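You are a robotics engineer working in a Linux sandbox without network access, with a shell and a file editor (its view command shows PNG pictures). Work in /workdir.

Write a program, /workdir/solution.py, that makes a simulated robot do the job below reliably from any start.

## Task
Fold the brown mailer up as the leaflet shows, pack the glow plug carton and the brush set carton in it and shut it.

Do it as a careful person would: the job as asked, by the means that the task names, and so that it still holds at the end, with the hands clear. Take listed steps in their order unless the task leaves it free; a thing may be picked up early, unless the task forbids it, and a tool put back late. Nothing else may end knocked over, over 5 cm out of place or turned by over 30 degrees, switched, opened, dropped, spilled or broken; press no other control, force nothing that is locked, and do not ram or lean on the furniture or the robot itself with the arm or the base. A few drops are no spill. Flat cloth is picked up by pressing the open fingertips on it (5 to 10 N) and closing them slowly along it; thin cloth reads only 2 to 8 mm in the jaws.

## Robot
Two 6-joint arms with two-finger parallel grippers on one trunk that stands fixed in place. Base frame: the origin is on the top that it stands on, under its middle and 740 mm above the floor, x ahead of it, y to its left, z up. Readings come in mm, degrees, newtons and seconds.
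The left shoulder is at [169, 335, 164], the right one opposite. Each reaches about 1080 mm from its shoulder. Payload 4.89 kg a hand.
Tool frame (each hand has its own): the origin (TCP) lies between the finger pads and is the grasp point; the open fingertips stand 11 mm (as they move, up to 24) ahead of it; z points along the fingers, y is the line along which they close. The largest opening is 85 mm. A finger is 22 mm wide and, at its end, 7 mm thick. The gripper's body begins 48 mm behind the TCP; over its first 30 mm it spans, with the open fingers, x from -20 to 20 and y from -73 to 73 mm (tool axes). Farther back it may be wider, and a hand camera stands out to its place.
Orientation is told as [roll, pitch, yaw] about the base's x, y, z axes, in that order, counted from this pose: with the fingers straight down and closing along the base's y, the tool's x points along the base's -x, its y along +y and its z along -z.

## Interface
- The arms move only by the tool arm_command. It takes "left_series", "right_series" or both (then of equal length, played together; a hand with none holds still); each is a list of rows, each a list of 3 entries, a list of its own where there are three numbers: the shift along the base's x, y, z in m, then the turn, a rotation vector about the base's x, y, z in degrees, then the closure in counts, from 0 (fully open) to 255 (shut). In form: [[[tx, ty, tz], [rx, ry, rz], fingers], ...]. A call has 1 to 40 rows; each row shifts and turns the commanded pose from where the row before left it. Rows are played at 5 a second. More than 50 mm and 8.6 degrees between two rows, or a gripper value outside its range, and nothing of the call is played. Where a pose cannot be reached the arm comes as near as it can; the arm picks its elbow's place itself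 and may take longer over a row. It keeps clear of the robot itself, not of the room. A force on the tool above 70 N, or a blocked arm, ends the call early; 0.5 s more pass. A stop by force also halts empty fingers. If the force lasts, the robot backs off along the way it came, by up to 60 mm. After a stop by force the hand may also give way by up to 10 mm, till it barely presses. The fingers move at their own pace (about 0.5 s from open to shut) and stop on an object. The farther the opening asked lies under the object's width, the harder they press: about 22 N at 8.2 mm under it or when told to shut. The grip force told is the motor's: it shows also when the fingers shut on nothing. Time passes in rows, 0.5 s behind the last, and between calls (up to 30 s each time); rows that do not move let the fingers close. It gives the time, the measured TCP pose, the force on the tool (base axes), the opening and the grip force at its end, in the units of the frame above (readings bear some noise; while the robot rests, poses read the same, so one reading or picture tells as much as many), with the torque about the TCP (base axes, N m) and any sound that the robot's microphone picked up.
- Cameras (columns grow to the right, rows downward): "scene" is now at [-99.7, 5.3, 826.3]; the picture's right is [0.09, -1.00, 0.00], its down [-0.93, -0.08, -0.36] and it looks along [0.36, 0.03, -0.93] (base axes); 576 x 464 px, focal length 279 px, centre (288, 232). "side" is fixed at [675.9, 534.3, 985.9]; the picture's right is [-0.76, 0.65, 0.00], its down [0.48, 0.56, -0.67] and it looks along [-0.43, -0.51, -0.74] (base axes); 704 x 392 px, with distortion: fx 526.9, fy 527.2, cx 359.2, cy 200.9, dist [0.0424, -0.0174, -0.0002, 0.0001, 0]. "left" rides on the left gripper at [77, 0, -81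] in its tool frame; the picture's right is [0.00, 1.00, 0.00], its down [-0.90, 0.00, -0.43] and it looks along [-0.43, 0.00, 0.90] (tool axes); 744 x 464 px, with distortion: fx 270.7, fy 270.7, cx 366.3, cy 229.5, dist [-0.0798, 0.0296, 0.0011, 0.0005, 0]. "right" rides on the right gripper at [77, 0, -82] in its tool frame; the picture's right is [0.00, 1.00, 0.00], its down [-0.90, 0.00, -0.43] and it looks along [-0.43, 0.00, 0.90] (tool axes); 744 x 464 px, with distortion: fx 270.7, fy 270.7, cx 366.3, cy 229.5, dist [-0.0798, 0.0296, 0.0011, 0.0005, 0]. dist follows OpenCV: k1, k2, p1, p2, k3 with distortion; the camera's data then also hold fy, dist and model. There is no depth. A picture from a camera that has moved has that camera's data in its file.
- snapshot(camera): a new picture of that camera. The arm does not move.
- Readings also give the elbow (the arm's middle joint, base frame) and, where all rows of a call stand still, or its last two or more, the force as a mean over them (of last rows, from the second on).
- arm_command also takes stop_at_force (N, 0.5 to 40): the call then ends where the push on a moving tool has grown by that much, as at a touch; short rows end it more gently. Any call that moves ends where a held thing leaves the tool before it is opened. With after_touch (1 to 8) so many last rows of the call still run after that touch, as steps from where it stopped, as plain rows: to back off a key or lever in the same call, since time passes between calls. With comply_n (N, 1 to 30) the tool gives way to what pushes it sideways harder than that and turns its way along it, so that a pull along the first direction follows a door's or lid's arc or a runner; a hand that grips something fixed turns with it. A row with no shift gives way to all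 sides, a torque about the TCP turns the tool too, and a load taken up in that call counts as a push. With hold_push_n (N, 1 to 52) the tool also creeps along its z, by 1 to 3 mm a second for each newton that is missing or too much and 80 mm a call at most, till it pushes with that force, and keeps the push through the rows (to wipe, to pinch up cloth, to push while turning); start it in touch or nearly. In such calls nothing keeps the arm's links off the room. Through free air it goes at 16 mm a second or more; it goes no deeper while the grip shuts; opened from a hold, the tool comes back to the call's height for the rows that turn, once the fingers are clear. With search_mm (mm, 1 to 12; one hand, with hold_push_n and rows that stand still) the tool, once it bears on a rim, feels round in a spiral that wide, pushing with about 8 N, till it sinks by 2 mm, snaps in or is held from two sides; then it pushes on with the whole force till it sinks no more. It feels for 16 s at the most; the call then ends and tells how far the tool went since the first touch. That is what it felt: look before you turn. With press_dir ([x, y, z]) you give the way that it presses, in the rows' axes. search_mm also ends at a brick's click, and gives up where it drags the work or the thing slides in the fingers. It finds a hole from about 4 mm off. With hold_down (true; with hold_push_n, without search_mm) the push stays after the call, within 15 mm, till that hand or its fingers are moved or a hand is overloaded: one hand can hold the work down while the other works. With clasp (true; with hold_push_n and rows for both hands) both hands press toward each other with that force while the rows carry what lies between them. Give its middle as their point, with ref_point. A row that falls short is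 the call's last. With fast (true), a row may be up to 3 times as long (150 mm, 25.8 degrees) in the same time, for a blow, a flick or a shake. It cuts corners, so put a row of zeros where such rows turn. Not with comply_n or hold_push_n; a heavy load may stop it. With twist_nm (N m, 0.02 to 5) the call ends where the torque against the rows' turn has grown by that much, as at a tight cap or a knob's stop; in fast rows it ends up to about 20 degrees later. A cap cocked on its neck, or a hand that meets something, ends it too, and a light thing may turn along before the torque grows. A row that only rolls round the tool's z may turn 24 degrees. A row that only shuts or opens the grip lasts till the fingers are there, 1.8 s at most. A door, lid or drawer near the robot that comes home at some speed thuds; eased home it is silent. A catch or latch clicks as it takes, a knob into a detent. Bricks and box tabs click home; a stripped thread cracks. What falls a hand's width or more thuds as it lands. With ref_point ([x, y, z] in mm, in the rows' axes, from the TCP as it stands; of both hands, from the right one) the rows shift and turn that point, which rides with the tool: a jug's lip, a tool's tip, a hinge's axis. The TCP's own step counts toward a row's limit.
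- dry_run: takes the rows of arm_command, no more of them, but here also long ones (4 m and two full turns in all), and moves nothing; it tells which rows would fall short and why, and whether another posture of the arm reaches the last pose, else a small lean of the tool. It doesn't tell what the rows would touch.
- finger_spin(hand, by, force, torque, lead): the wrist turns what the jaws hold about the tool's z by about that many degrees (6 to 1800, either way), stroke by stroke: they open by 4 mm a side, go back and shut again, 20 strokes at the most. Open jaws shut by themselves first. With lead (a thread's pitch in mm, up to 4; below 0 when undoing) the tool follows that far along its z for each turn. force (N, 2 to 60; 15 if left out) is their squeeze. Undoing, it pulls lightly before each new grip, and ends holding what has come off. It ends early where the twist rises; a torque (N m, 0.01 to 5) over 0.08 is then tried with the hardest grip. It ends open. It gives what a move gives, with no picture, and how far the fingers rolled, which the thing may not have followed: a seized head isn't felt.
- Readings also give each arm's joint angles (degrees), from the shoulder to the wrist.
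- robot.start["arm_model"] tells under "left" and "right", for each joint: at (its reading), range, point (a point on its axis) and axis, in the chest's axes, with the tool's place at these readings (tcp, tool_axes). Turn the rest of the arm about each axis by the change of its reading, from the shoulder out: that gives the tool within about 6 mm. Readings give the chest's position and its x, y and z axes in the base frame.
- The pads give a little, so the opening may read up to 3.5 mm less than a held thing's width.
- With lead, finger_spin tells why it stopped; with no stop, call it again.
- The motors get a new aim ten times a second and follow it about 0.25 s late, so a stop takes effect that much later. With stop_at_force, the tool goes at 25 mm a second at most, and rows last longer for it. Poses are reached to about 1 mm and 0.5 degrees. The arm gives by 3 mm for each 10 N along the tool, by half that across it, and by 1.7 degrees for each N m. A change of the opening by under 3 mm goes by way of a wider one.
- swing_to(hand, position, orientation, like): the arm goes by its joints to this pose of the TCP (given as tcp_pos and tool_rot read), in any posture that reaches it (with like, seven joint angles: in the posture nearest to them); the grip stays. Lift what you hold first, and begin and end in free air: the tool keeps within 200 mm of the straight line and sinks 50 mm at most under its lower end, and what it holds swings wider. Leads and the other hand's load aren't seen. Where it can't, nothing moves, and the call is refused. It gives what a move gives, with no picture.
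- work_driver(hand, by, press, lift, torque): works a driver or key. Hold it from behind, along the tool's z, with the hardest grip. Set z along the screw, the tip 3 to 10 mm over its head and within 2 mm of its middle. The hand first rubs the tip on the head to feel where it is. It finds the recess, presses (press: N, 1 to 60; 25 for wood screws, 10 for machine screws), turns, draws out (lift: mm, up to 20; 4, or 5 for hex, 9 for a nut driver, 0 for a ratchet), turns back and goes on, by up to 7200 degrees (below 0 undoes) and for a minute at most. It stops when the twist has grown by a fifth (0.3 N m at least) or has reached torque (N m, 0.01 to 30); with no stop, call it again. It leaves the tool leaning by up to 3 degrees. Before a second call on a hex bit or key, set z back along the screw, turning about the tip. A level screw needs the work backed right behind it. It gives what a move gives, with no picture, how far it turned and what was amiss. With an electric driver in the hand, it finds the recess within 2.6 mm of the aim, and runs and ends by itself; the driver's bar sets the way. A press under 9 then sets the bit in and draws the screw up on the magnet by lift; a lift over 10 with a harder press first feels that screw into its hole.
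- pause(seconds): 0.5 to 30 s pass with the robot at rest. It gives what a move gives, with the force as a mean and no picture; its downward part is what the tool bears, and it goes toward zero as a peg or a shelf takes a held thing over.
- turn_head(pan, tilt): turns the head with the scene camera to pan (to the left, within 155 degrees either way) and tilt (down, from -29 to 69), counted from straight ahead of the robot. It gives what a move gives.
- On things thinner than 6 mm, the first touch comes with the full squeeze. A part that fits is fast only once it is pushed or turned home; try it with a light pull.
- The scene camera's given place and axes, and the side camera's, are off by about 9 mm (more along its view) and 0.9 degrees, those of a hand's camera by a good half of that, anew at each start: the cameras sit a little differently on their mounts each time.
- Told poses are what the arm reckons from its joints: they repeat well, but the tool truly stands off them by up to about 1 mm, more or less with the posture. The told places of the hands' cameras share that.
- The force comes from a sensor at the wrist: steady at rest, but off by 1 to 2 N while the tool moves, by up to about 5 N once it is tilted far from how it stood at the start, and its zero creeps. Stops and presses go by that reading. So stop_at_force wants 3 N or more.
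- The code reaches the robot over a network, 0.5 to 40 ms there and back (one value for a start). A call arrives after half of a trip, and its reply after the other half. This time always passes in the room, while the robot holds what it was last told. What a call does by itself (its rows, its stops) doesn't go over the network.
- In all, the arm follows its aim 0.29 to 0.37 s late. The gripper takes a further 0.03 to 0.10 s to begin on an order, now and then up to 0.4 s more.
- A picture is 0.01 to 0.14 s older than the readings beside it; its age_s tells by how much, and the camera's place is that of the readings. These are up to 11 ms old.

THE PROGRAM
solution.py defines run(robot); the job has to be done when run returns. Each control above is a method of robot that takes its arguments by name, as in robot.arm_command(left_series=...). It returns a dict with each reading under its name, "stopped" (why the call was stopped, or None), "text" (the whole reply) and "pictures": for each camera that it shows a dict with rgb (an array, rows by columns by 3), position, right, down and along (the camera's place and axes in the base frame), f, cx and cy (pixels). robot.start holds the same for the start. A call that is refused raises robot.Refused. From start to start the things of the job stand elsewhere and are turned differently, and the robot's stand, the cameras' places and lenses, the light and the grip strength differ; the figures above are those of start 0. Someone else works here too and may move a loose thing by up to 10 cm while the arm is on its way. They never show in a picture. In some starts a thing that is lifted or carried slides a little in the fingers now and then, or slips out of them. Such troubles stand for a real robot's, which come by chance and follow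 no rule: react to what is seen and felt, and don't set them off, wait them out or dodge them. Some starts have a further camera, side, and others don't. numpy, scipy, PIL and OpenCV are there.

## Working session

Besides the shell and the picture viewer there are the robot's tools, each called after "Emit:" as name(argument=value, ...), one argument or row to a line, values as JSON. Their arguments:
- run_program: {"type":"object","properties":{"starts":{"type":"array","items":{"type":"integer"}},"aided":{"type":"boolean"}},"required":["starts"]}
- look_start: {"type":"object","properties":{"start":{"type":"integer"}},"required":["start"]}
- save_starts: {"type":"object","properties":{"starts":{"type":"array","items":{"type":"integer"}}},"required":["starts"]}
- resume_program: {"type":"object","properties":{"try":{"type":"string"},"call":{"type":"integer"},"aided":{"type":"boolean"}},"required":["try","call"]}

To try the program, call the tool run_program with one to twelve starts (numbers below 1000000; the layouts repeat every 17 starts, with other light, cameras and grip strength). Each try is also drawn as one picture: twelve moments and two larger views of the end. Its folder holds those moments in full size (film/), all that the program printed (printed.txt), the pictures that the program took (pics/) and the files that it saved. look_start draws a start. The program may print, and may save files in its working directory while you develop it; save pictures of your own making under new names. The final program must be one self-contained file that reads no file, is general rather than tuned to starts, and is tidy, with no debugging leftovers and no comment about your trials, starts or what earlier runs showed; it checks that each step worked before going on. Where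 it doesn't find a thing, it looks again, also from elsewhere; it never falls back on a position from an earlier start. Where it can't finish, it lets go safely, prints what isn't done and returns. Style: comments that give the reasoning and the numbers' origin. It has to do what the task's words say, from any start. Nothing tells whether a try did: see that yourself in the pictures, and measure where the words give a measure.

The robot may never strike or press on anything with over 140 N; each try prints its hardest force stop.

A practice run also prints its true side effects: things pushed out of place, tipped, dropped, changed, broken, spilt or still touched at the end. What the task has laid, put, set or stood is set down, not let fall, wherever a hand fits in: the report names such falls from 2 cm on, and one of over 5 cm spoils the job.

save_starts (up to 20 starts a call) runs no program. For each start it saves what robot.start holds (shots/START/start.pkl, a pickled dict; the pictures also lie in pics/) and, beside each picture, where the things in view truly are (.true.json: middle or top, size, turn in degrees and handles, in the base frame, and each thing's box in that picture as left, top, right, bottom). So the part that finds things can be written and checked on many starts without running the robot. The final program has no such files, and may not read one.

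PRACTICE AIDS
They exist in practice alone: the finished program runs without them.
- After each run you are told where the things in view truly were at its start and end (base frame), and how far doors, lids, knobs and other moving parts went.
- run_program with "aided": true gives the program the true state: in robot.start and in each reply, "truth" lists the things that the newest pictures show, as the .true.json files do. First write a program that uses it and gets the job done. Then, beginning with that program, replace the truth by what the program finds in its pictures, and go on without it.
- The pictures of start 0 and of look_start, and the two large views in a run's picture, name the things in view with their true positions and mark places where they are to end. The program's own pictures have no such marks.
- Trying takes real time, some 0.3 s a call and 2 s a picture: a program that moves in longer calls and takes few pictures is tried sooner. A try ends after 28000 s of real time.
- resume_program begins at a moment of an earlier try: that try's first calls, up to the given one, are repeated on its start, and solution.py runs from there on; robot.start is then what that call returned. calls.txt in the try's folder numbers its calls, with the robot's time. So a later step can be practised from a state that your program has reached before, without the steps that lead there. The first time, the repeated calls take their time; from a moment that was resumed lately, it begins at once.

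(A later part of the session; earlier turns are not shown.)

Emit:
run_program(
  starts=[12,4,14,0],
  aided=true,
)

```text
start 12: the program ran to its end; ended at 238 s after 125 calls; force stops 0; side effects: post box is still touched; picture: runs/064_start12/film.png
truly, at the start (base frame, mm): brown mailer middle [168.0, 50.0, 2.0], turned -101.0 degrees; glow plug carton middle [295.0, 311.0, 9.0], turned -126.0 degrees; brown mailer inside top [172.0, 50.0, 3.0], turned -101.0 degrees; brush set carton middle [22.0, -226.0, 10.0], turned -38.0 degrees; leaflet middle [571.0, 148.0, 133.0], turned -87.0 degrees; pen pot middle [710.0, 500.0, 49.0], turned -90.0 degrees; brown mailer tuck flap middle [416.0, 2.0, 2.0], turned to -0.0 degrees (shut 90.0, open 0.0); brown mailer lid middle [337.0, 18.0, 2.0], turned to -0.0 degrees (shut 90.0, open 0.0); brown mailer right lid wing middle [317.0, -84.0, 2.0], turned to 0.0 degrees (shut 90.0, open 0.0); brown mailer left lid wing middle [356.0, 119.0, 2.0], turned to 0.0 degrees (shut 90.0, open 0.0); brown mailer left inner wall middle [206.0, 241.0, 2.0], turned to 0.0 degrees (shut 90.0, open 0.0); notebook middle [660.0, -320.0, 7.0], turned -102.0 degrees
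truly, at the end (base frame, mm): brown mailer middle [170.0, 51.0, 2.0], turned -101.0 degrees; glow plug carton middle [359.0, -510.0, 9.0], turned 140.0 degrees; brown mailer inside top [174.0, 51.0, 3.0], turned -101.0 degrees; brush set carton middle [358.0, 511.0, 10.0], turned -140.0 degrees; brown mailer left back ear middle [272.0, 145.0, 13.0], turned to 0.0 degrees (shut 90.0, open 0.0); brown mailer back wall middle [253.0, 36.0, 14.0], turned to 22.4 degrees (shut 90.0, open 0.0); brown mailer left outer wall middle [193.0, 173.0, 2.0], turned to 0.1 degrees (shut 90.0, open 0.0); brown mailer left front ear middle [107.0, 177.0, 4.0], turned to 0.0 degrees (shut 90.0, open 0.0); brown mailer front wall middle [85.0, 68.0, 5.0], turned to 5.4 degrees (shut 90.0, open 0.0); brown mailer left wall top middle [200.0, 208.0, 2.0], turned to -0.0 degrees (shut 90.0, open 0.0); brown mailer left lid wing middle [343.0, 124.0, 58.0], turned to 0.1 degrees (shut 90.0, open 0.0); brown mailer lid middle [323.0, 22.0, 58.0], turned to 14.3 degrees (shut 90.0, open 0.0); brown mailer left inner wall middle [206.0, 243.0, 2.0], turned to -0.0 degrees (shut 90.0, open 0.0); brown mailer right back ear middle [230.0, -73.0, 13.0], turned to 0.0 degrees (shut 90.0, open 0.0); brown mailer right front ear middle [65.0, -42.0, 4.0], turned to 0.0 degrees (shut 90.0, open 0.0); brown mailer right outer wall middle [147.0, -70.0, 2.0], turned to 0.0 degrees (shut 90.0, open 0.0)
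truly, parts that move: brown mailer tuck flap turns from 90 (shut) to 0 (open) degrees: -0 at the start, -0 to 64.2 on the way, 24.2 at the end; brown mailer lid turns from 90 (shut) to 0 (open) degrees: -0 at the start, -0.1 to 32.3 on the way, 14.3 at the end; brown mailer right lid wing turns from 90 (shut) to 0 (open) degrees: 0 at the start, 0 to 0.1 on the way, 0.1 at the end; brown mailer left lid wing turns from 90 (shut) to 0 (open) degrees: 0 at the start, 0 to 0.1 on the way, 0.1 at the end; brown mailer left inner wall turns from 90 (shut) to 0 (open) degrees: 0 at the start, 0 to 0 on the way, -0 at the end; brown mailer left wall top turns from 90 (shut) to 0 (open) degrees: 0 at the start, 0 to 0 on the way, -0 at the end; brown mailer left back ear turns from 90 (shut) to 0 (open) degrees: 0 at the start, 0 to 0 on the way, 0 at the end; brown mailer left outer wall turns from 90 (shut) to 0 (open) degrees: -0 at the start, -0 to 0.1 on the way, 0.1 at the end
#2 scene  at[168.0, 50.0, 2.0] -11 tilt0
#7 scene  at[168.0, 50.0, 2.0] -11 tilt0
#8 left  at[168.0, 50.0, 2.0] -11 tilt0
#9 right  at[168.0, 50.0, 2.0] -11 tilt0
#10 scene  at[168.0, 50.0, 2.0] -11 tilt0
grasp glow plug carton [ 295.  311. -126.] right [430. 420. 380.] (0, 0) 24.0
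park [ 360. -510.  140.]
#27 scene  at[168.0, 50.0, 2.0] -11 tilt0
grasp brush set carton [  22. -226.  -38.] left [ 272.2 -723.1  380. ] (0, 0) 23.0
park [360. 510. 220.]
#45 scene  at[168.0, 50.0, 2.0] -11 tilt0
tuck_edge_needs Way(margin=np.float64(11.041019439697266), hand='right', s=1, option=(0, 180)) [168.  50. -11.]
#60 scene tuck=33 at[167.0, 50.0, 2.0] -11 tilt0
#64 scene tuck=4 lid=32 back=54 at[167.0, 50.0, 2.0] -11 tilt0
#72 scene tuck=24 lid=14 at[167.0, 51.0, 2.0] -11 tilt0
slide Way(margin=np.float64(25.0), hand='left', s=1, option=(0,)) [[167.0, 51.0, -11.0], [234.0, 54.0, -10.0]]
#83 scene tuck=24 lid=14 at[167.0, 51.0, 2.0] -11 tilt0
slide Way(margin=np.float64(25.0), hand='left', s=1, option=(0,)) [[167.0, 51.0, -11.0], [234.0, 54.0, -10.0]]
#94 scene tuck=24 lid=14 at[167.0, 51.0, 2.0] -11 tilt0
slide Way(margin=np.float64(25.0), hand='left', s=1, option=(0,)) [[167.0, 51.0, -11.0], [234.0, 54.0, -10.0]]
#105 scene tuck=24 lid=14 at[167.0, 51.0, 2.0] -11 tilt0
slide Way(margin=np.float64(25.0), hand='left', s=1, option=(0,)) [[167.0, 51.0, -11.0], [234.0, 54.0, -10.0]]
#116 scene tuck=24 lid=14 at[167.0, 51.0, 2.0] -11 tilt0
front_edge_needs Way(margin=np.float64(7.733526113154312), hand='left', s=1, option=(58, 180)) [167.  51. -11.]
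TROUBLE the front slipped off the fingers

start 4: the program ran to its end; ended at 174 s after 90 calls; force stops 1, the hardest at 70 N; side effects: post box is still touched; post box flap is still touched; picture: runs/064_start4/film.png
truly, at the start (base frame, mm): brown mailer middle [242.0, 14.0, 2.0], turned 114.0 degrees; glow plug carton middle [21.0, -252.0, 9.0], turned -81.0 degrees; brown mailer inside top [238.0, 13.0, 3.0], turned 114.0 degrees; brush set carton middle [99.0, 272.0, 10.0], turned 163.0 degrees
truly, at the end (base frame, mm): brown mailer middle [272.0, 66.0, 2.0], turned -18.0 degrees; glow plug carton middle [311.0, 581.0, 9.0], turned 59.0 degrees; brown mailer inside top [273.0, 70.0, 3.0], turned -18.0 degrees; brush set carton middle [298.0, -489.0, 10.0], turned 140.0 degrees; brown mailer tuck flap middle [344.0, 292.0, 27.0], turned to 61.3 degrees (shut 90.0, open 0.0); brown mailer front wall middle [247.0, -10.0, 21.0], turned to 38.2 degrees (shut 90.0, open 0.0); brown mailer right front ear middle [354.0, -43.0, 21.0], turned to -0.0 degrees (shut 90.0, open 0.0); brown mailer right outer wall middle [389.0, 28.0, 2.0], turned to 0.4 degrees (shut 90.0, open 0.0); brown mailer lid middle [324.0, 229.0, 2.0], turned to 0.0 degrees (shut 90.0, open 0.0); brown mailer right lid wing middle [422.0, 198.0, 2.0], turned to 0.1 degrees (shut 90.0, open 0.0); brown mailer right wall top middle [423.0, 17.0, 2.0], turned to -0.1 degrees (shut 90.0, open 0.0); brown mailer back wall middle [298.0, 148.0, 2.0], turned to -0.0 degrees (shut 90.0, open 0.0); brown mailer right back ear middle [403.0, 113.0, 2.0], turned to 0.1 degrees (shut 90.0, open 0.0); brown mailer right inner wall middle [457.0, 7.0, 2.0],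 turned to -0.0 degrees (shut 90.0, open 0.0); brown mailer left front ear middle [142.0, 25.0, 21.0], turned to 0.0 degrees (shut 90.0, open 0.0); brown mailer left lid wing middle [225.0, 261.0, 2.0], turned to 0.2 degrees (shut 90.0, open 0.0)
truly, parts that move: brown mailer right front ear turns from 90 (shut) to 0 (open) degrees: -0 at the start, -0 to -0 on the way, -0 at the end; brown mailer right inner wall turns from 90 (shut) to 0 (open) degrees: 0 at the start, 0 to 0 on the way, -0 at the end; brown mailer right wall top turns from 90 (shut) to 0 (open) degrees: 0 at the start, -0.1 to 0 on the way, -0.1 at the end; brown mailer right outer wall turns from 90 (shut) to 0 (open) degrees: -0 at the start, -0 to 0.6 on the way, 0.4 at the end; brown mailer front wall turns from 90 (shut) to 0 (open) degrees: 0 at the start, 0 to 73.3 on the way, 38.2 at the end; brown mailer right back ear turns from 90 (shut) to 0 (open) degrees: 0 at the start, 0 to 0.1 on the way, 0.1 at the end; brown mailer left inner wall turns from 90 (shut) to 0 (open) degrees: 0 at the start, 0 to 0 on the way, -0 at the end; brown mailer left wall top turns from 90 (shut) to 0 (open) degrees: 0 at the start, 0 to 0 on the way, -0 at the end
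#2 scene  at[242.0, 14.0, 2.0] 204 tilt0
#7 scene  at[242.0, 14.0, 2.0] 204 tilt0
#8 left  at[242.0, 14.0, 2.0] 204 tilt0
#9 right  at[242.0, 14.0, 2.0] 204 tilt0
#10 scene  at[242.0, 14.0, 2.0] 204 tilt0
grasp glow plug carton [  21. -252.  -81.] left [ 272.2 -723.1  380. ] (180, 0) 23.0
park [320. 590.  60.]
#28 scene  at[242.0, 14.0, 2.0] 204 tilt0
grasp brush set carton [ 99. 272. 163.] right [-66.5 767.7 380. ] (0, -30) 17.0
park [ 300. -490.  140.]
#45 scene  at[242.0, 14.0, 2.0] 204 tilt0
front_edge_needs Way(margin=np.float64(25.0), hand='left', s=1, option=(28, 180)) [242.  14. 204.]
#63 scene front=38 at[242.0, 15.0, 2.0] 204 tilt0
slide Way(margin=np.float64(25.0), hand='left', s=1, option=(26,)) [[242.0, 15.0, 204.0], [270.0, 54.0, 70.0]]
#74 scene front=38 at[270.0, 65.0, 2.0] 72 tilt0
tuck_edge_needs Way(margin=np.float64(25.0), hand='left', s=1, option=(-42, 0)) [270.  65.  72.]
#88 scene front=38 tuck=40 at[271.0, 64.0, 2.0] 72 tilt0
#89 173s l7 tip[235.6 -41.3  19.3] F[-0.7 -0.   2. ] w2.9 oF[-2.   0.5  3.6] el142 j7 -39 stopped in row 7 (right hand): the force on the tool passed its limit at 70 N (the readings are from after the stop)
TROUBLE the left arm was stopped: stopped in row 7 (right hand): the force on the tool passed its limit at 70 N (the readings are from after the stop); the commanded pose is now the measured one

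start 14: the program ran to its end; ended at 65 s after 55 calls; force stops 0; side effects: none; picture: runs/064_start14/film.png
truly, at the start (base frame, mm): brown mailer middle [119.0, -154.0, 2.0], turned -103.0 degrees; glow plug carton middle [140.0, 260.0, 9.0], turned -116.0 degrees; brown mailer inside top [123.0, -155.0, 3.0], turned -103.0 degrees; brush set carton middle [289.0, -406.0, 10.0], turned -130.0 degrees; leaflet middle [519.0, -133.0, 133.0], turned -99.0 degrees; brown mailer left lid wing middle [309.0, -90.0, 2.0], turned to 0.0 degrees (shut 90.0, open 0.0); brown mailer tuck flap middle [365.0, -209.0, 2.0], turned to -0.0 degrees (shut 90.0, open 0.0); pen pot middle [710.0, 300.0, 49.0], turned -90.0 degrees
truly, at the end (base frame, mm): brown mailer middle [113.0, -119.0, 2.0], turned -94.0 degrees; glow plug carton middle [360.0, -510.0, 9.0], turned 140.0 degrees; brown mailer inside top [117.0, -119.0, 3.0], turned -94.0 degrees; brush set carton middle [289.0, -406.0, 10.0], turned -130.0 degrees; brown mailer right lid wing middle [278.0, -233.0, 2.0], turned to 0.1 degrees (shut 90.0, open 0.0); brown mailer right back ear middle [191.0, -235.0, 2.0], turned to 0.0 degrees (shut 90.0, open 0.0); brown mailer right inner wall middle [101.0, -313.0, 2.0], turned to 0.0 degrees (shut 90.0, open 0.0); brown mailer lid middle [285.0, -130.0, 2.0], turned to -0.0 degrees (shut 90.0, open 0.0); leaflet middle [519.0, -133.0, 133.0], turned -99.0 degrees; brown mailer right wall top middle [103.0, -278.0, 2.0], turned to 0.0 degrees (shut 90.0, open 0.0); brown mailer tuck flap middle [365.0, -135.0, 2.0], turned to 0.1 degrees (shut 90.0, open 0.0); brown mailer right outer wall middle [105.0, -242.0, 2.0], turned to 0.0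 degrees (shut 90.0, open 0.0); brown mailer back wall middle [200.0, -124.0, 2.0], turned to -0.0 degrees (shut 90.0, open 0.0); brown mailer right front ear middle [21.0, -224.0, 2.0], turned to 0.0 degrees (shut 90.0, open 0.0); brown mailer left lid wing middle [291.0, -27.0, 2.0], turned to 0.0 degrees (shut 90.0, open 0.0); brown mailer left inner wall middle [126.0, 76.0, 2.0], turned to 0.0 degrees (shut 90.0, open 0.0)
truly, parts that move: brown mailer left lid wing turns from 90 (shut) to 0 (open) degrees: 0 at the start, 0 to 0 on the way, 0 at the end; brown mailer tuck flap turns from 90 (shut) to 0 (open) degrees: -0 at the start, -0 to 0.1 on the way, 0.1 at the end; brown mailer right lid wing turns from 90 (shut) to 0 (open) degrees: 0 at the start, 0 to 0.1 on the way, 0.1 at the end; brown mailer right back ear turns from 90 (shut) to 0 (open) degrees: 0 at the start, 0 to 0 on the way, 0 at the end; brown mailer lid turns from 90 (shut) to 0 (open) degrees: -0 at the start, -0 to -0 on the way, -0 at the end; brown mailer back wall turns from 90 (shut) to 0 (open) degrees: -0 at the start, -0 to -0 on the way, -0 at the end; brown mailer right outer wall turns from 90 (shut) to 0 (open) degrees: -0 at the start, -0 to -0 on the way, 0 at the end; brown mailer right wall top turns from 90 (shut) to 0 (open) degrees: 0 at the start, 0 to 0 on the way, 0 at the end
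#2 scene  at[119.0, -154.0, 2.0] -13 tilt0
#7 scene  at[119.0, -154.0, 2.0] -13 tilt0
#8 left  at[119.0, -154.0, 2.0] -13 tilt0
#9 right  at[119.0, -154.0, 2.0] -13 tilt0
#10 scene  at[119.0, -154.0, 2.0] -13 tilt0
grasp glow plug carton [ 140.  260. -116.] right [-66.5 767.7 380. ] (0, 0) 22.0
#19 scene  at[119.0, -154.0, 2.0] -13 tilt0
grasp glow plug carton [ 178.  277. -111.] right [-66.5 767.7 380. ] (0, 0) 22.0
park [ 360. -510.  140.]
#34 scene  at[119.0, -154.0, 2.0] -13 tilt0
push right [236.  -82.5  24.8] [  6.3 119.8   0. ] [  90.7 -123.     9. ]
#40 scene  at[113.0, -119.0, 2.0] -4 tilt0
front_edge_needs Way(margin=np.float64(8.239791387579182), hand='right', s=-1, option=(28, 180)) [ 113. -119.   -4.]
TROUBLE the left arm finds no way to where it should go

start 0: the program ran to its end; ended at 410 s after 210 calls; force stops 0; side effects: post box front is still touched; picture: runs/064_start0/film.png
truly, at the start (base frame, mm): brown mailer middle [277.0, 49.0, 2.0], turned 80.0 degrees; glow plug carton middle [171.0, -321.0, 9.0], turned -67.0 degrees; brown mailer inside top [273.0, 49.0, 3.0], turned 80.0 degrees; brush set carton middle [103.0, 297.0, 10.0], turned 42.0 degrees; brown mailer left front ear middle [340.0, -76.0, 2.0], turned to -0.0 degrees (shut 90.0, open 0.0); brown mailer front wall middle [362.0, 33.0, 2.0], turned to 0.0 degrees (shut 90.0, open 0.0); brown mailer left outer wall middle [254.0, -73.0, 2.0], turned to -0.0 degrees (shut 90.0, open 0.0)
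truly, at the end (base frame, mm): brown mailer middle [294.0, 127.0, 2.0], turned -31.0 degrees; glow plug carton middle [339.0, 551.0, 9.0], turned 60.0 degrees; brown mailer inside top [296.0, 130.0, 3.0], turned -31.0 degrees; brush set carton middle [321.0, -570.0, 10.0], turned -60.0 degrees; brown mailer front wall middle [249.0, 53.0, 2.0], turned to 0.0 degrees (shut 90.0, open 0.0); brown mailer left front ear middle [155.0, 111.0, 2.0], turned to 1.4 degrees (shut 90.0, open 0.0); brown mailer left outer wall middle [188.0, 190.0, 2.0], turned to 0.7 degrees (shut 90.0, open 0.0); brown mailer right front ear middle [345.0, -4.0, 2.0], turned to 0.0 degrees (shut 90.0, open 0.0); brown mailer right outer wall middle [400.0, 63.0, 2.0], turned to 0.7 degrees (shut 90.0, open 0.0); brown mailer left wall top middle [157.0, 209.0, 2.0], turned to -0.3 degrees (shut 90.0, open 0.0); brown mailer right wall top middle [430.0, 44.0, 2.0], turned to -0.2 degrees (shut 90.0, open 0.0); brown mailer right inner wall middle [461.0, 26.0, 3.0], turned to -0.1 degrees (shut 90.0, open 0.0); brown mailer left inner wall middle [127.0, 227.0, 3.0], turned to 0.3 degrees (shut 90.0, open 0.0); brown mailer right back ear middle [433.0, 141.0, 9.0], turned to 0.0 degrees (shut 90.0, open 0.0); brown mailer back wall middle [338.0, 200.0, 9.0], turned to 13.3 degrees (shut 90.0, open 0.0); brown mailer left back ear middle [242.0, 256.0, 9.0], turned to 0.9 degrees (shut 90.0, open 0.0)
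truly, parts that move: brown mailer left front ear turns from 90 (shut) to 0 (open) degrees: -0 at the start, -1 to 1.4 on the way, 1.4 at the end; brown mailer front wall turns from 90 (shut) to 0 (open) degrees: 0 at the start, 0 to 131.3 on the way, 0 at the end; brown mailer left outer wall turns from 90 (shut) to 0 (open) degrees: -0 at the start, -0.1 to 4.1 on the way, 0.7 at the end; brown mailer right inner wall turns from 90 (shut) to 0 (open) degrees: 0 at the start, -0.1 to 0 on the way, -0.1 at the end; brown mailer right wall top turns from 90 (shut) to 0 (open) degrees: 0 at the start, -0.2 to 0 on the way, -0.2 at the end; brown mailer right outer wall turns from 90 (shut) to 0 (open) degrees: -0 at the start, -0 to 2.3 on the way, 0.7 at the end; brown mailer right back ear turns from 90 (shut) to 0 (open) degrees: 0 at the start, 0 to 0.3 on the way, 0 at the end; brown mailer right front ear turns from 90 (shut) to 0 (open) degrees: -0 at the start, -0 to -0 on the way, 0 at the end
 plug carton [ 171. -321.  -67.] left [ -66.5 -767.7  380. ] (180, -30) 5.886163089154209
grasp glow plug carton [ 171. -321.  -67.] left [ 272.2 -723.1  380. ] (180, -30) 5.886163089154209
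nudge glow plug carton [ 171. -321.  -67.] right [-32.   75.5   0. ]
#31 scene  at[277.0, 49.0, 2.0] 170 tilt0
grasp glow plug carton [ 137. -258.  -59.] left [ -66.5 -767.7  380. ] (180, 0) 22.0
park [340. 550.  60.]
#48 scene  at[277.0, 49.0, 2.0] 170 tilt0
nudge brush set carton [103. 297.  42.] right [-60.9 -54.9   0. ]
#57 scene  at[277.0, 49.0, 2.0] 170 tilt0
grasp brush set carton [ 47. 250.  39.] right [272.2 723.1 380. ] (180, 0) 23.0
park [ 320. -570.  300.]
#74 scene  at[277.0, 49.0, 2.0] 170 tilt0
front_edge_needs Way(margin=np.float64(25.0), hand='right', s=1, option=(28, 180)) [277.  49. 170.]
#92 scene front=38 at[277.0, 48.0, 2.0] 170 tilt0
slide Way(margin=np.float64(25.0), hand='left', s=1, option=(26,)) [[277.0, 48.0, 170.0], [288.0, 72.0, 80.0]]
#103 scene front=38 at[289.0, 81.0, 2.0] 81 tilt0
tuck_edge_needs Way(margin=np.float64(25.0), hand='left', s=1, option=(-42, 0)) [289.  81.  81.]
#117 scene front=38 tuck=25 at[289.0, 77.0, 2.0] 81 tilt0
#121 scene tuck=12 front=38 back=61 lid=19 at[289.0, 78.0, 2.0] 81 tilt0
#129 scene tuck=30 lid=7 back=26 at[288.0, 78.0, 2.0] 81 tilt0
back_needs Way(margin=np.float64(22.81487247622391), hand='right', s=-1, option=(-205, 90)) [288.  78.  81.]
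#138 scene tuck=119 back=3 lid=103 front=37 at[286.0, 65.0, 2.0] 78 tilt0
#146 scene tuck=66 lid=55 back=13 front=37 at[286.0, 65.0, 2.0] 78 tilt0
front_needs Way(margin=np.float64(19.629752904863892), hand='right', s=-1, option=(-205, 90)) [286.  65.  78.]
#155 scene front=131 back=13 at[293.0, 88.0, 2.0] 84 tilt0
#163 scene tuck=66 lid=55 back=13 front=76 at[293.0, 87.0, 2.0] 84 tilt0
slide Way(margin=np.float64(25.0), hand='left', s=1, option=(26,)) [[293.0, 87.0, 84.0], [270.0, 90.0, 60.0]]
#174 scene tuck=66 lid=55 back=13 front=76 at[269.0, 89.0, 2.0] 60 tilt0
side_needs Way(margin=np.float64(25.0), hand='right', s=-1, option=()) [269.  89.  60.]
#185 scene front=28 o+=3 back=13 lid=53 at[290.0, 122.0, 11.0] 60 tilt10
#192 scene front=28 o+=3 back=13 at[290.0, 122.0, 11.0] 60 tilt11
#195 scene front=31 back=13 at[290.0, 124.0, 2.0] 59 tilt0
#202 scene front=25 o-=2 o+=2 back=13 at[291.0, 122.0, 24.0] 59 tilt25
#205 scene o-=2 front=25 o+=2 back=13 lid=54 at[291.0, 122.0, 24.0] 59 tilt25
clicks 0
#210 scene back=13 at[294.0, 127.0, 2.0] 59 tilt0
TROUBLE no click
```

```bash
cd /workdir; ls; wc -l src/*.py dev/*.py; cat solution.py; cat src/a_geom.py
```

```text
dev
pics
runs
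shots
solution.py
src
start0
   176 src/a_geom.py
   182 src/b_arm.py
   259 src/c_moves.py
   118 src/d_see.py
   275 src/e_plan.py
   318 src/f_job.py
    33 dev/chain.py
    23 dev/clr.py
    27 dev/colours.py
    45 dev/dbg.py
    12 dev/dry.py
    31 dev/fake.py
    20 dev/feas.py
    70 dev/geo.py
   231 dev/lib.py
   142 dev/lib_old.py
     8 dev/m.py
    11 dev/maps.py
    31 dev/off.py
    67 dev/plan.py
    30 dev/plan_view.py
    43 dev/search.py
    20 dev/vis.py
  2172 total
import sys; sys.path.insert(0,'/workdir/dev')
from dbg import *
def run(robot):
    robot=Spy(robot); j=Job(robot)
    try:
        j.survey()
        for c in CARTONS: j.park(c)
        j.arrange()
        j.stand_walls()
        s=j.close_side((1,-1)); j.close_side((-s,))
    except Trouble as e: print('TROUBLE',e)
import itertools
from collections import namedtuple

import cv2
import numpy as np
from scipy import ndimage, sparse
from scipy.sparse.csgraph import dijkstra
from scipy.spatial.transform import Rotation

# ---------------------------------------------------------------- geometry (mm, degrees)

HANDS = ('left', 'right')
OTHER = {'left': 'right', 'right': 'left'}
SIGN = {'left': 1, 'right': -1}
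UP = np.array([0., 0., 1.])


def vec(*values):
    return np.array(values, float)


def sind(a):
    return np.sin(np.radians(a))


def cosd(a):
    return np.cos(np.radians(a))


def atand(y, x):
    return np.degrees(np.arctan2(y, x))


def wrap(a):
    return (a + 180) % 360 - 180


def dot(a, b):
    return np.einsum('...i,...i', a, b)


def norm(a):
    return np.sqrt(dot(a, a))


def heading(a):
    return np.stack([cosd(a), sind(a), np.zeros(np.shape(a))], -1)


def turn(rotvec):
    return Rotation.from_rotvec(rotvec, degrees=True).as_matrix()


def steps(first, last, most):
    """Evenly spaced values from first to last, at most `most` apart."""
    return np.linspace(first, last, int(np.ceil(abs(last - first) / most)) + 1)


# A hand's pose: the TCP, the azimuth on which its camera stands, its lean from the vertical
# (a level vector, in degrees, towards where the wrist goes) and the opening.
Pose = namedtuple('Pose', 'tcp cam lean w')


def tool_axes(cam, lean):
    return turn(np.cross(UP, lean)) @ np.stack([heading(cam), heading(cam - 90), -UP], 1)


def tip_length(w):
    """How far the fingertips stand ahead of the TCP: they swing on links, 11 open to 24 shut."""
    return np.sqrt(57.15 ** 2 - (w / 2 - 5.6) ** 2) - 33.25


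class Frame:
    """A frame on the table. With s = -1 its Y is mirrored, so one recipe serves both sides."""

    def __init__(self, x, y, angle, s=1):
        self.origin, self.angle, self.s = vec(x, y, 0), angle, s
        self.place = vec(x, y, angle)
        self.axes = np.stack([heading(angle), s * heading(angle + 90), UP], 1)

    def side(self, s):
        return Frame(*self.place, s)

    def world(self, points):
        return self.origin + np.asarray(points, float) @ self.axes.T

    def local(self, points):
        return (np.asarray(points, float) - self.origin) @ self.axes

    def tip(self, point, cam, w=0, lean=(0, 0), off=(0, 0)):
        """The pose with the fingertips' middle, or the spot `off` from it (tool x, y), at point."""
        cam, lean = self.angle + self.s * cam, self.axes @ vec(*lean, 0)
        spot = vec(off[0], self.s * off[1], tip_length(w))
        return Pose(self.world(point) - tool_axes(cam, lean) @ spot, cam, lean, w)


HERE = np.zeros((1, 3))


def carried(places, points):
    """The points of a frame, for that frame at each of the places (x, y, angle)."""
    (x, y, angle), (u, v, z) = places.T[..., None], np.asarray(points, float).T
    return np.stack([x + u * cosd(angle) - v * sind(angle), y + u * sind(angle) + v * cosd(angle), z + 0 * x], -1)


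def withdrawn(pose, by):
    """The pose drawn back along the fingers."""
    return pose._replace(tcp=pose.tcp - by * tool_axes(pose.cam, pose.lean)[:, 2])


def raised(pose, by):
    return pose._replace(tcp=pose.tcp + by * UP)


# ---------------------------------------------------------------- the mailer
# The blank as measured in pictures of it. Origin: middle of the base, X towards the lid.

CARD = 3.0
Panel = namedtuple('Panel', 'parent hinge azimuth outline')


def make_panels():
    def whole(half):
        return half + [(x, -y) for x, y in half[::-1]]

    panels = {
        'base': Panel(None, None, None, whole([(-54, 90.5), (54, 90.5)])),
        'front': Panel('base', (-54, 0), 180, whole([(-119, 87), (-54, 87)])),
        'back': Panel('base', (54, 0), 0, whole([(54, 87), (119, 87)])),
        'lid': Panel('back', (119, 0), 0, whole([(119, 80), (224, 80)])),
        'tuck': Panel('lid', (224, 0), 0, whole([(224, 74.5), (270, 74.5), (282, 60)]))}
    ear = [(57.5, 87), (116.5, 87), (115, 113), (101, 137.5), (57.5, 137.5)]
    wing = [(122, 80), (125, 95), (136, 114), (165, 135), (198, 135), (217, 80)]
    for s in (1, -1):
        for name, parent, outline in (
                ('front ear', 'front', [(-x, y) for x, y in ear]),
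                ('back ear', 'back', ear),
                ('wing', 'lid', wing),
                ('outer', 'base', [(-55.5, 90.5), (55.5, 90.5), (55.5, 155.5), (-55.5, 155.5)]),
                ('top', ('outer', s), [(-55.5, 155.5), (55.5, 155.5), (51.5, 162), (-51.5, 162)]),
                ('inner', ('top', s), [(-51.5, 162), (51.5, 162), (49, 226), (-49, 226)])):
            panels[name, s] = Panel(parent, (0, s * outline[0][1]), s * 90, [(x, s * y) for x, y in outline])
    return panels


PANELS = make_panels()


def placed(folds):
    """Each panel's rotation and shift in the mailer's frame, for these fold angles."""
    places = {'base': (np.eye(3), np.zeros(3))}
    for name, panel in PANELS.items():
        if panel.parent:
            fold = turn(np.cross(heading(panel.azimuth), UP) * folds.get(name, 0))
            hinge = vec(*panel.hinge, CARD / 2)
            rotation, shift = places[panel.parent]
            places[name] = rotation @ fold, rotation @ (hinge - fold @ hinge) + shift
    return places


def rim_points(outline, spacing):
    """Points round a flat outline, and the outward normal at each."""
    points, normals = [], []
    corners = np.array([(*corner, 0) for corner in outline], float)
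    for a, b in zip(corners, np.roll(corners, -1, 0)):
        count = int(np.ceil(norm(b - a) / spacing))
        normal = np.cross(b - a, UP) / norm(b - a)
        points += [a + (b - a) * (i + 0.5) / count for i in range(count)]
        normals += [normal * np.sign(normal @ (a - corners.mean(0)))] * count
    return np.array(points), np.array(normals)


def card_points(folds):
    """Corners and edge points of all panels, in the mailer's frame."""
    return np.vstack([np.vstack([rim_points(PANELS[name].outline, 45)[0], np.pad(PANELS[name].outline, ((0, 0), (0, 1)))])
                      @ rotation.T + shift for name, (rotation, shift) in placed(folds).items()])
```

```bash
cd /workdir; cat src/b_arm.py
```

```text
# ---------------------------------------------------------------- the arms' reach
# Link lengths as robot.start['arm_model'] gives them; the radii wrap the links.

ARM_BASE = vec(60, -420, 164)
LINK_RADII = vec(70, 60, 52, 58, 42, 42, 42, 42, 20, 20, 13, 13)
# What the robot's own guard keeps free round each link, as dry runs tell it.
GUARD = vec(28, 25, 25, 22, 18, 22, 0, -8, -8, -8, -8, -8)
GUARDS = np.maximum.outer(GUARD, GUARD)
MAST = (np.array([[(0, 0, 0), (-60, 0, 85), (-10, 0, 100)]], float),
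        np.array([[(0, 0, 50), (25, 0, 85), (-165, 0, 700)]], float), vec(45, 30, 24))
Posture = namedtuple('Posture', 'pan elbow roll links')


def posture(hand, pose, places=HERE):
    """The arm's elbow-up posture for the pose, carried to each of the places; its links as capsules."""
    mirror = vec(1, -SIGN[hand], 1)
    axes = tool_axes(pose.cam, pose.lean)
    tcp, ahead, aside = np.moveaxis(carried(places, pose.tcp + np.array([0 * UP, axes[:, 2], axes[:, 0]])) * mirror, 1, 0)
    tz, tx = ahead - tcp, aside - tcp
    base, flange = ARM_BASE + 0 * tcp, tcp - 242 * tz
    d = flange - base
    pan = atand(d[:, 1], d[:, 0]) - np.degrees(np.arcsin(np.minimum(1, 134 / norm(d[:, :2]))))
    out, across = heading(pan), heading(pan + 90)
    link = np.cross(tz, across)
    link /= norm(link)[:, None]
    wrist2 = flange - 100 * link
    wrist1 = wrist2 - 127 * across
    x, z = dot(wrist1 - base, out), (wrist1 - base)[:, 2]
    bend = np.degrees(np.arccos(np.clip((x * x + z * z - 425 ** 2 - 392 ** 2) / (2 * 425 * 392), -1, 1)))
    rise = (atand(x, z) - atand(392 * sind(bend), 425 + 392 * cosd(bend)))[:, None]
    elbow = base + 425 * (sind(rise) * out + cosd(rise) * UP)
    ty, half = np.cross(tz, tx), pose.w / 2
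    knuckles, camera = tcp - 62 * tz, tcp - 90 * tz + 77 * tx
    ends = [(base - 164 * UP, base), (base, base + 150 * across),
            (base + 138 * across, elbow + 138 * across), (elbow, elbow + 150 * across),
            (elbow + 7 * across, wrist1), (wrist1 - 10 * across, wrist2),
            (wrist2 - 15 * link, flange), (flange - 15 * tz, tcp - 100 * tz),
            (knuckles - (42 + half / 4) * ty, knuckles + (42 + half / 4) * ty),
            (camera - 10 * ty, camera + 10 * ty),
            (tcp + half * ty + 10 * tz, tcp + (half + 15) * ty - 35 * tz),
            (tcp - half * ty + 10 * tz, tcp - (half + 15) * ty - 35 * tz)]
    first, last = (np.stack(end, 1) * mirror for end in zip(*ends))
    roll = atand(dot(np.cross(tx, link), tz), -dot(link, tx))
    return Posture(-SIGN[hand] * pan, bend, roll, (first, last, LINK_RADII))


def gap(one, other, guard=0):
    """The least distance between two sets of capsules."""
    u, v = (one[1] - one[0])[:, :, None], (other[1] - other[0])[:, None]
    w = one[0][:, :, None] - other[0][:, None]
    uu, uv, vv, uw, vw = dot(u, u) + 1e-6, dot(u, v), dot(v, v) + 1e-6, dot(u, w), dot(v, w)
    t = np.clip((uv * vw - vv * uw) / (uu * vv - uv * uv + 1e-6), 0, 1)
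    k = np.clip((uv * t + vw) / vv, 0, 1)
    t = np.clip((uv * k - uw) / uu, 0, 1)
    return (norm(w + t[..., None] * u - k[..., None] * v) - one[2][:, None] - other[2] - guard).min((1, 2))


def ball_gap(points, links):
    """The least distance between points and a set of capsules."""
    along, offset = (links[1] - links[0])[:, None], points[:, :, None] - links[0][:, None]
    share = np.clip(dot(offset, along) / dot(along, along), 0, 1)
    return (norm(offset - share[..., None] * along) - links[2]).min((1, 2))


# ---------------------------------------------------------------- moving the hands

class Trouble(Exception):
    """A step did not go as meant."""


def blend(a, b, t):
    return Pose(*[p + (q - p) * t for p, q in zip(a[:3], b[:3])], b.w)


def unwound(hand, pose):
    """The wrist cannot roll the camera through the way the arm points: count it from there."""
    pan = posture(hand, pose).pan[0]
    return pose._replace(cam=pan + (pose.cam - pan) % 360)


def sampled(hand, way, step, swing):
    """The poses along a way, no more than step mm and swing degrees apart."""
    way = [unwound(hand, pose) for pose in way]
    path = []
    for a, b in zip(way, way[1:]):
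        turned = np.hypot(b.cam - a.cam, norm(b.lean - a.lean))
        count = int(max(1, np.ceil(max(norm(b.tcp - a.tcp) / step, turned / swing) - 1e-6)))
        path += [blend(a, b, i / count) for i in range(1, count + 1)]
    return path


class Hands:
    def __init__(self, robot):
        self.robot, self.reading = robot, robot.start
        self.heard = ''
        self.opening = {h: 0 if self.reading[h + '_finger_force'] > 5 else self.width(h) for h in HANDS}
        self.aim = {h: self.pose(h) for h in HANDS}

    def width(self, hand):
        return self.reading[hand + '_gripper_width']

    def force(self, hand):
        return vec(*self.reading[hand + '_force'])

    def axes(self, hand):
        told = Rotation.from_euler('xyz', self.reading[hand + '_tool_rot'], degrees=True)
        return told.as_matrix() @ np.diag([-1., 1, -1])

    def pose(self, hand):
        axes = self.axes(hand)
        back = -axes[:, 2]
        level = vec(back[0], back[1], 0)
        lean = level * atand(norm(level), back[2]) / max(norm(level), 1e-9)
        camera = turn(-np.cross(UP, lean)) @ axes[:, 0]
        return Pose(vec(*self.reading[hand + '_tcp_pos']), atand(camera[1], camera[0]), lean, self.opening[hand])

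    def fingertips(self, hand):
        return self.pose(hand).tcp + tip_length(self.width(hand)) * self.axes(hand)[:, 2]

    def series(self, hand, path):
        """Rows count from the last aim, from which a loaded arm gives way."""
        rows = []
        for last, pose in zip([self.aim[hand], *path], path):
            change = tool_axes(pose.cam, pose.lean) @ tool_axes(last.cam, last.lean).T
            rows.append([((pose.tcp - last.tcp) / 1000).tolist(),
                         Rotation.from_matrix(change).as_rotvec(degrees=True).tolist(),
                         int(round(255 * (1 - pose.w / 85.2)))])
        return {hand + '_series': rows}

    def can(self, hand, *way):
        """Whether the robot's own check lets the hand go this way."""
        path = sampled(hand, [self.aim[hand], *way], 110, 25)
        return 'would fall short' not in self.robot.dry_run(**self.series(hand, path[:40]))['text']

    def play(self, hand, path, **options):
        self.reading = self.robot.arm_command(**self.series(hand, path), **options)
        self.heard += self.reading['text']
        self.opening[hand] = path[-1].w
        self.aim[hand] = path[-1]
        stopped = self.reading['stopped']
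        if stopped or 'measured one' in self.reading['text']:
            # Both arms now count from where they stand, so a hand that was pressing must press anew.
            pressed, self.aim = self.aim[OTHER[hand]], {h: self.pose(h) for h in HANDS}
            if norm(pressed.tcp - self.aim[OTHER[hand]].tcp) > 2.5:
                self.play(OTHER[hand], [pressed])
        return stopped

    def move(self, hand, *way, step=45, swing=8.2):
        """Go through the poses. A call also ends when something comes off the fingers: then go on."""
        path = sampled(hand, [self.aim[hand], *way], step, swing)
        for _ in range(8):
            part, path = path[:40], path[40:]
            stopped = self.play(hand, part)
            if stopped:
                if 'left the tool' not in stopped:
                    raise Trouble(f'the {hand} arm was stopped: {stopped}')
                here = self.pose(hand)
                nearest = int(np.argmin([norm(pose.tcp - here.tcp) for pose in part]))
                path = sampled(hand, [here, part[nearest]], step, swing) + part[nearest + 1:] + path
            if not path:
                return
        raise Trouble(f'the {hand} arm keeps stopping')

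    def weigh(self, hand, pose, **pace):
        """Go to the pose and read the force there: rows that stand still give it as a mean."""
        self.move(hand, pose, pose, pose, pose, **pace)
        return self.force(hand)

    def feel(self, hand, pose, force):
        """Go slowly towards the pose; True if the hand touched something on the way."""
        path = sampled(hand, [self.aim[hand], pose], 5, 8.2)
        return bool(self.play(hand, path, stop_at_force=force))

    def grip(self, hand, w):
        self.move(hand, self.aim[hand]._replace(w=w))

    def settle(self, hand):
        """For a hand in free air: count from where it is, which takes out any lasting lag."""
        self.aim[hand] = self.pose(hand)

    def wait(self, seconds):
        self.reading = self.robot.pause(seconds=seconds)
```

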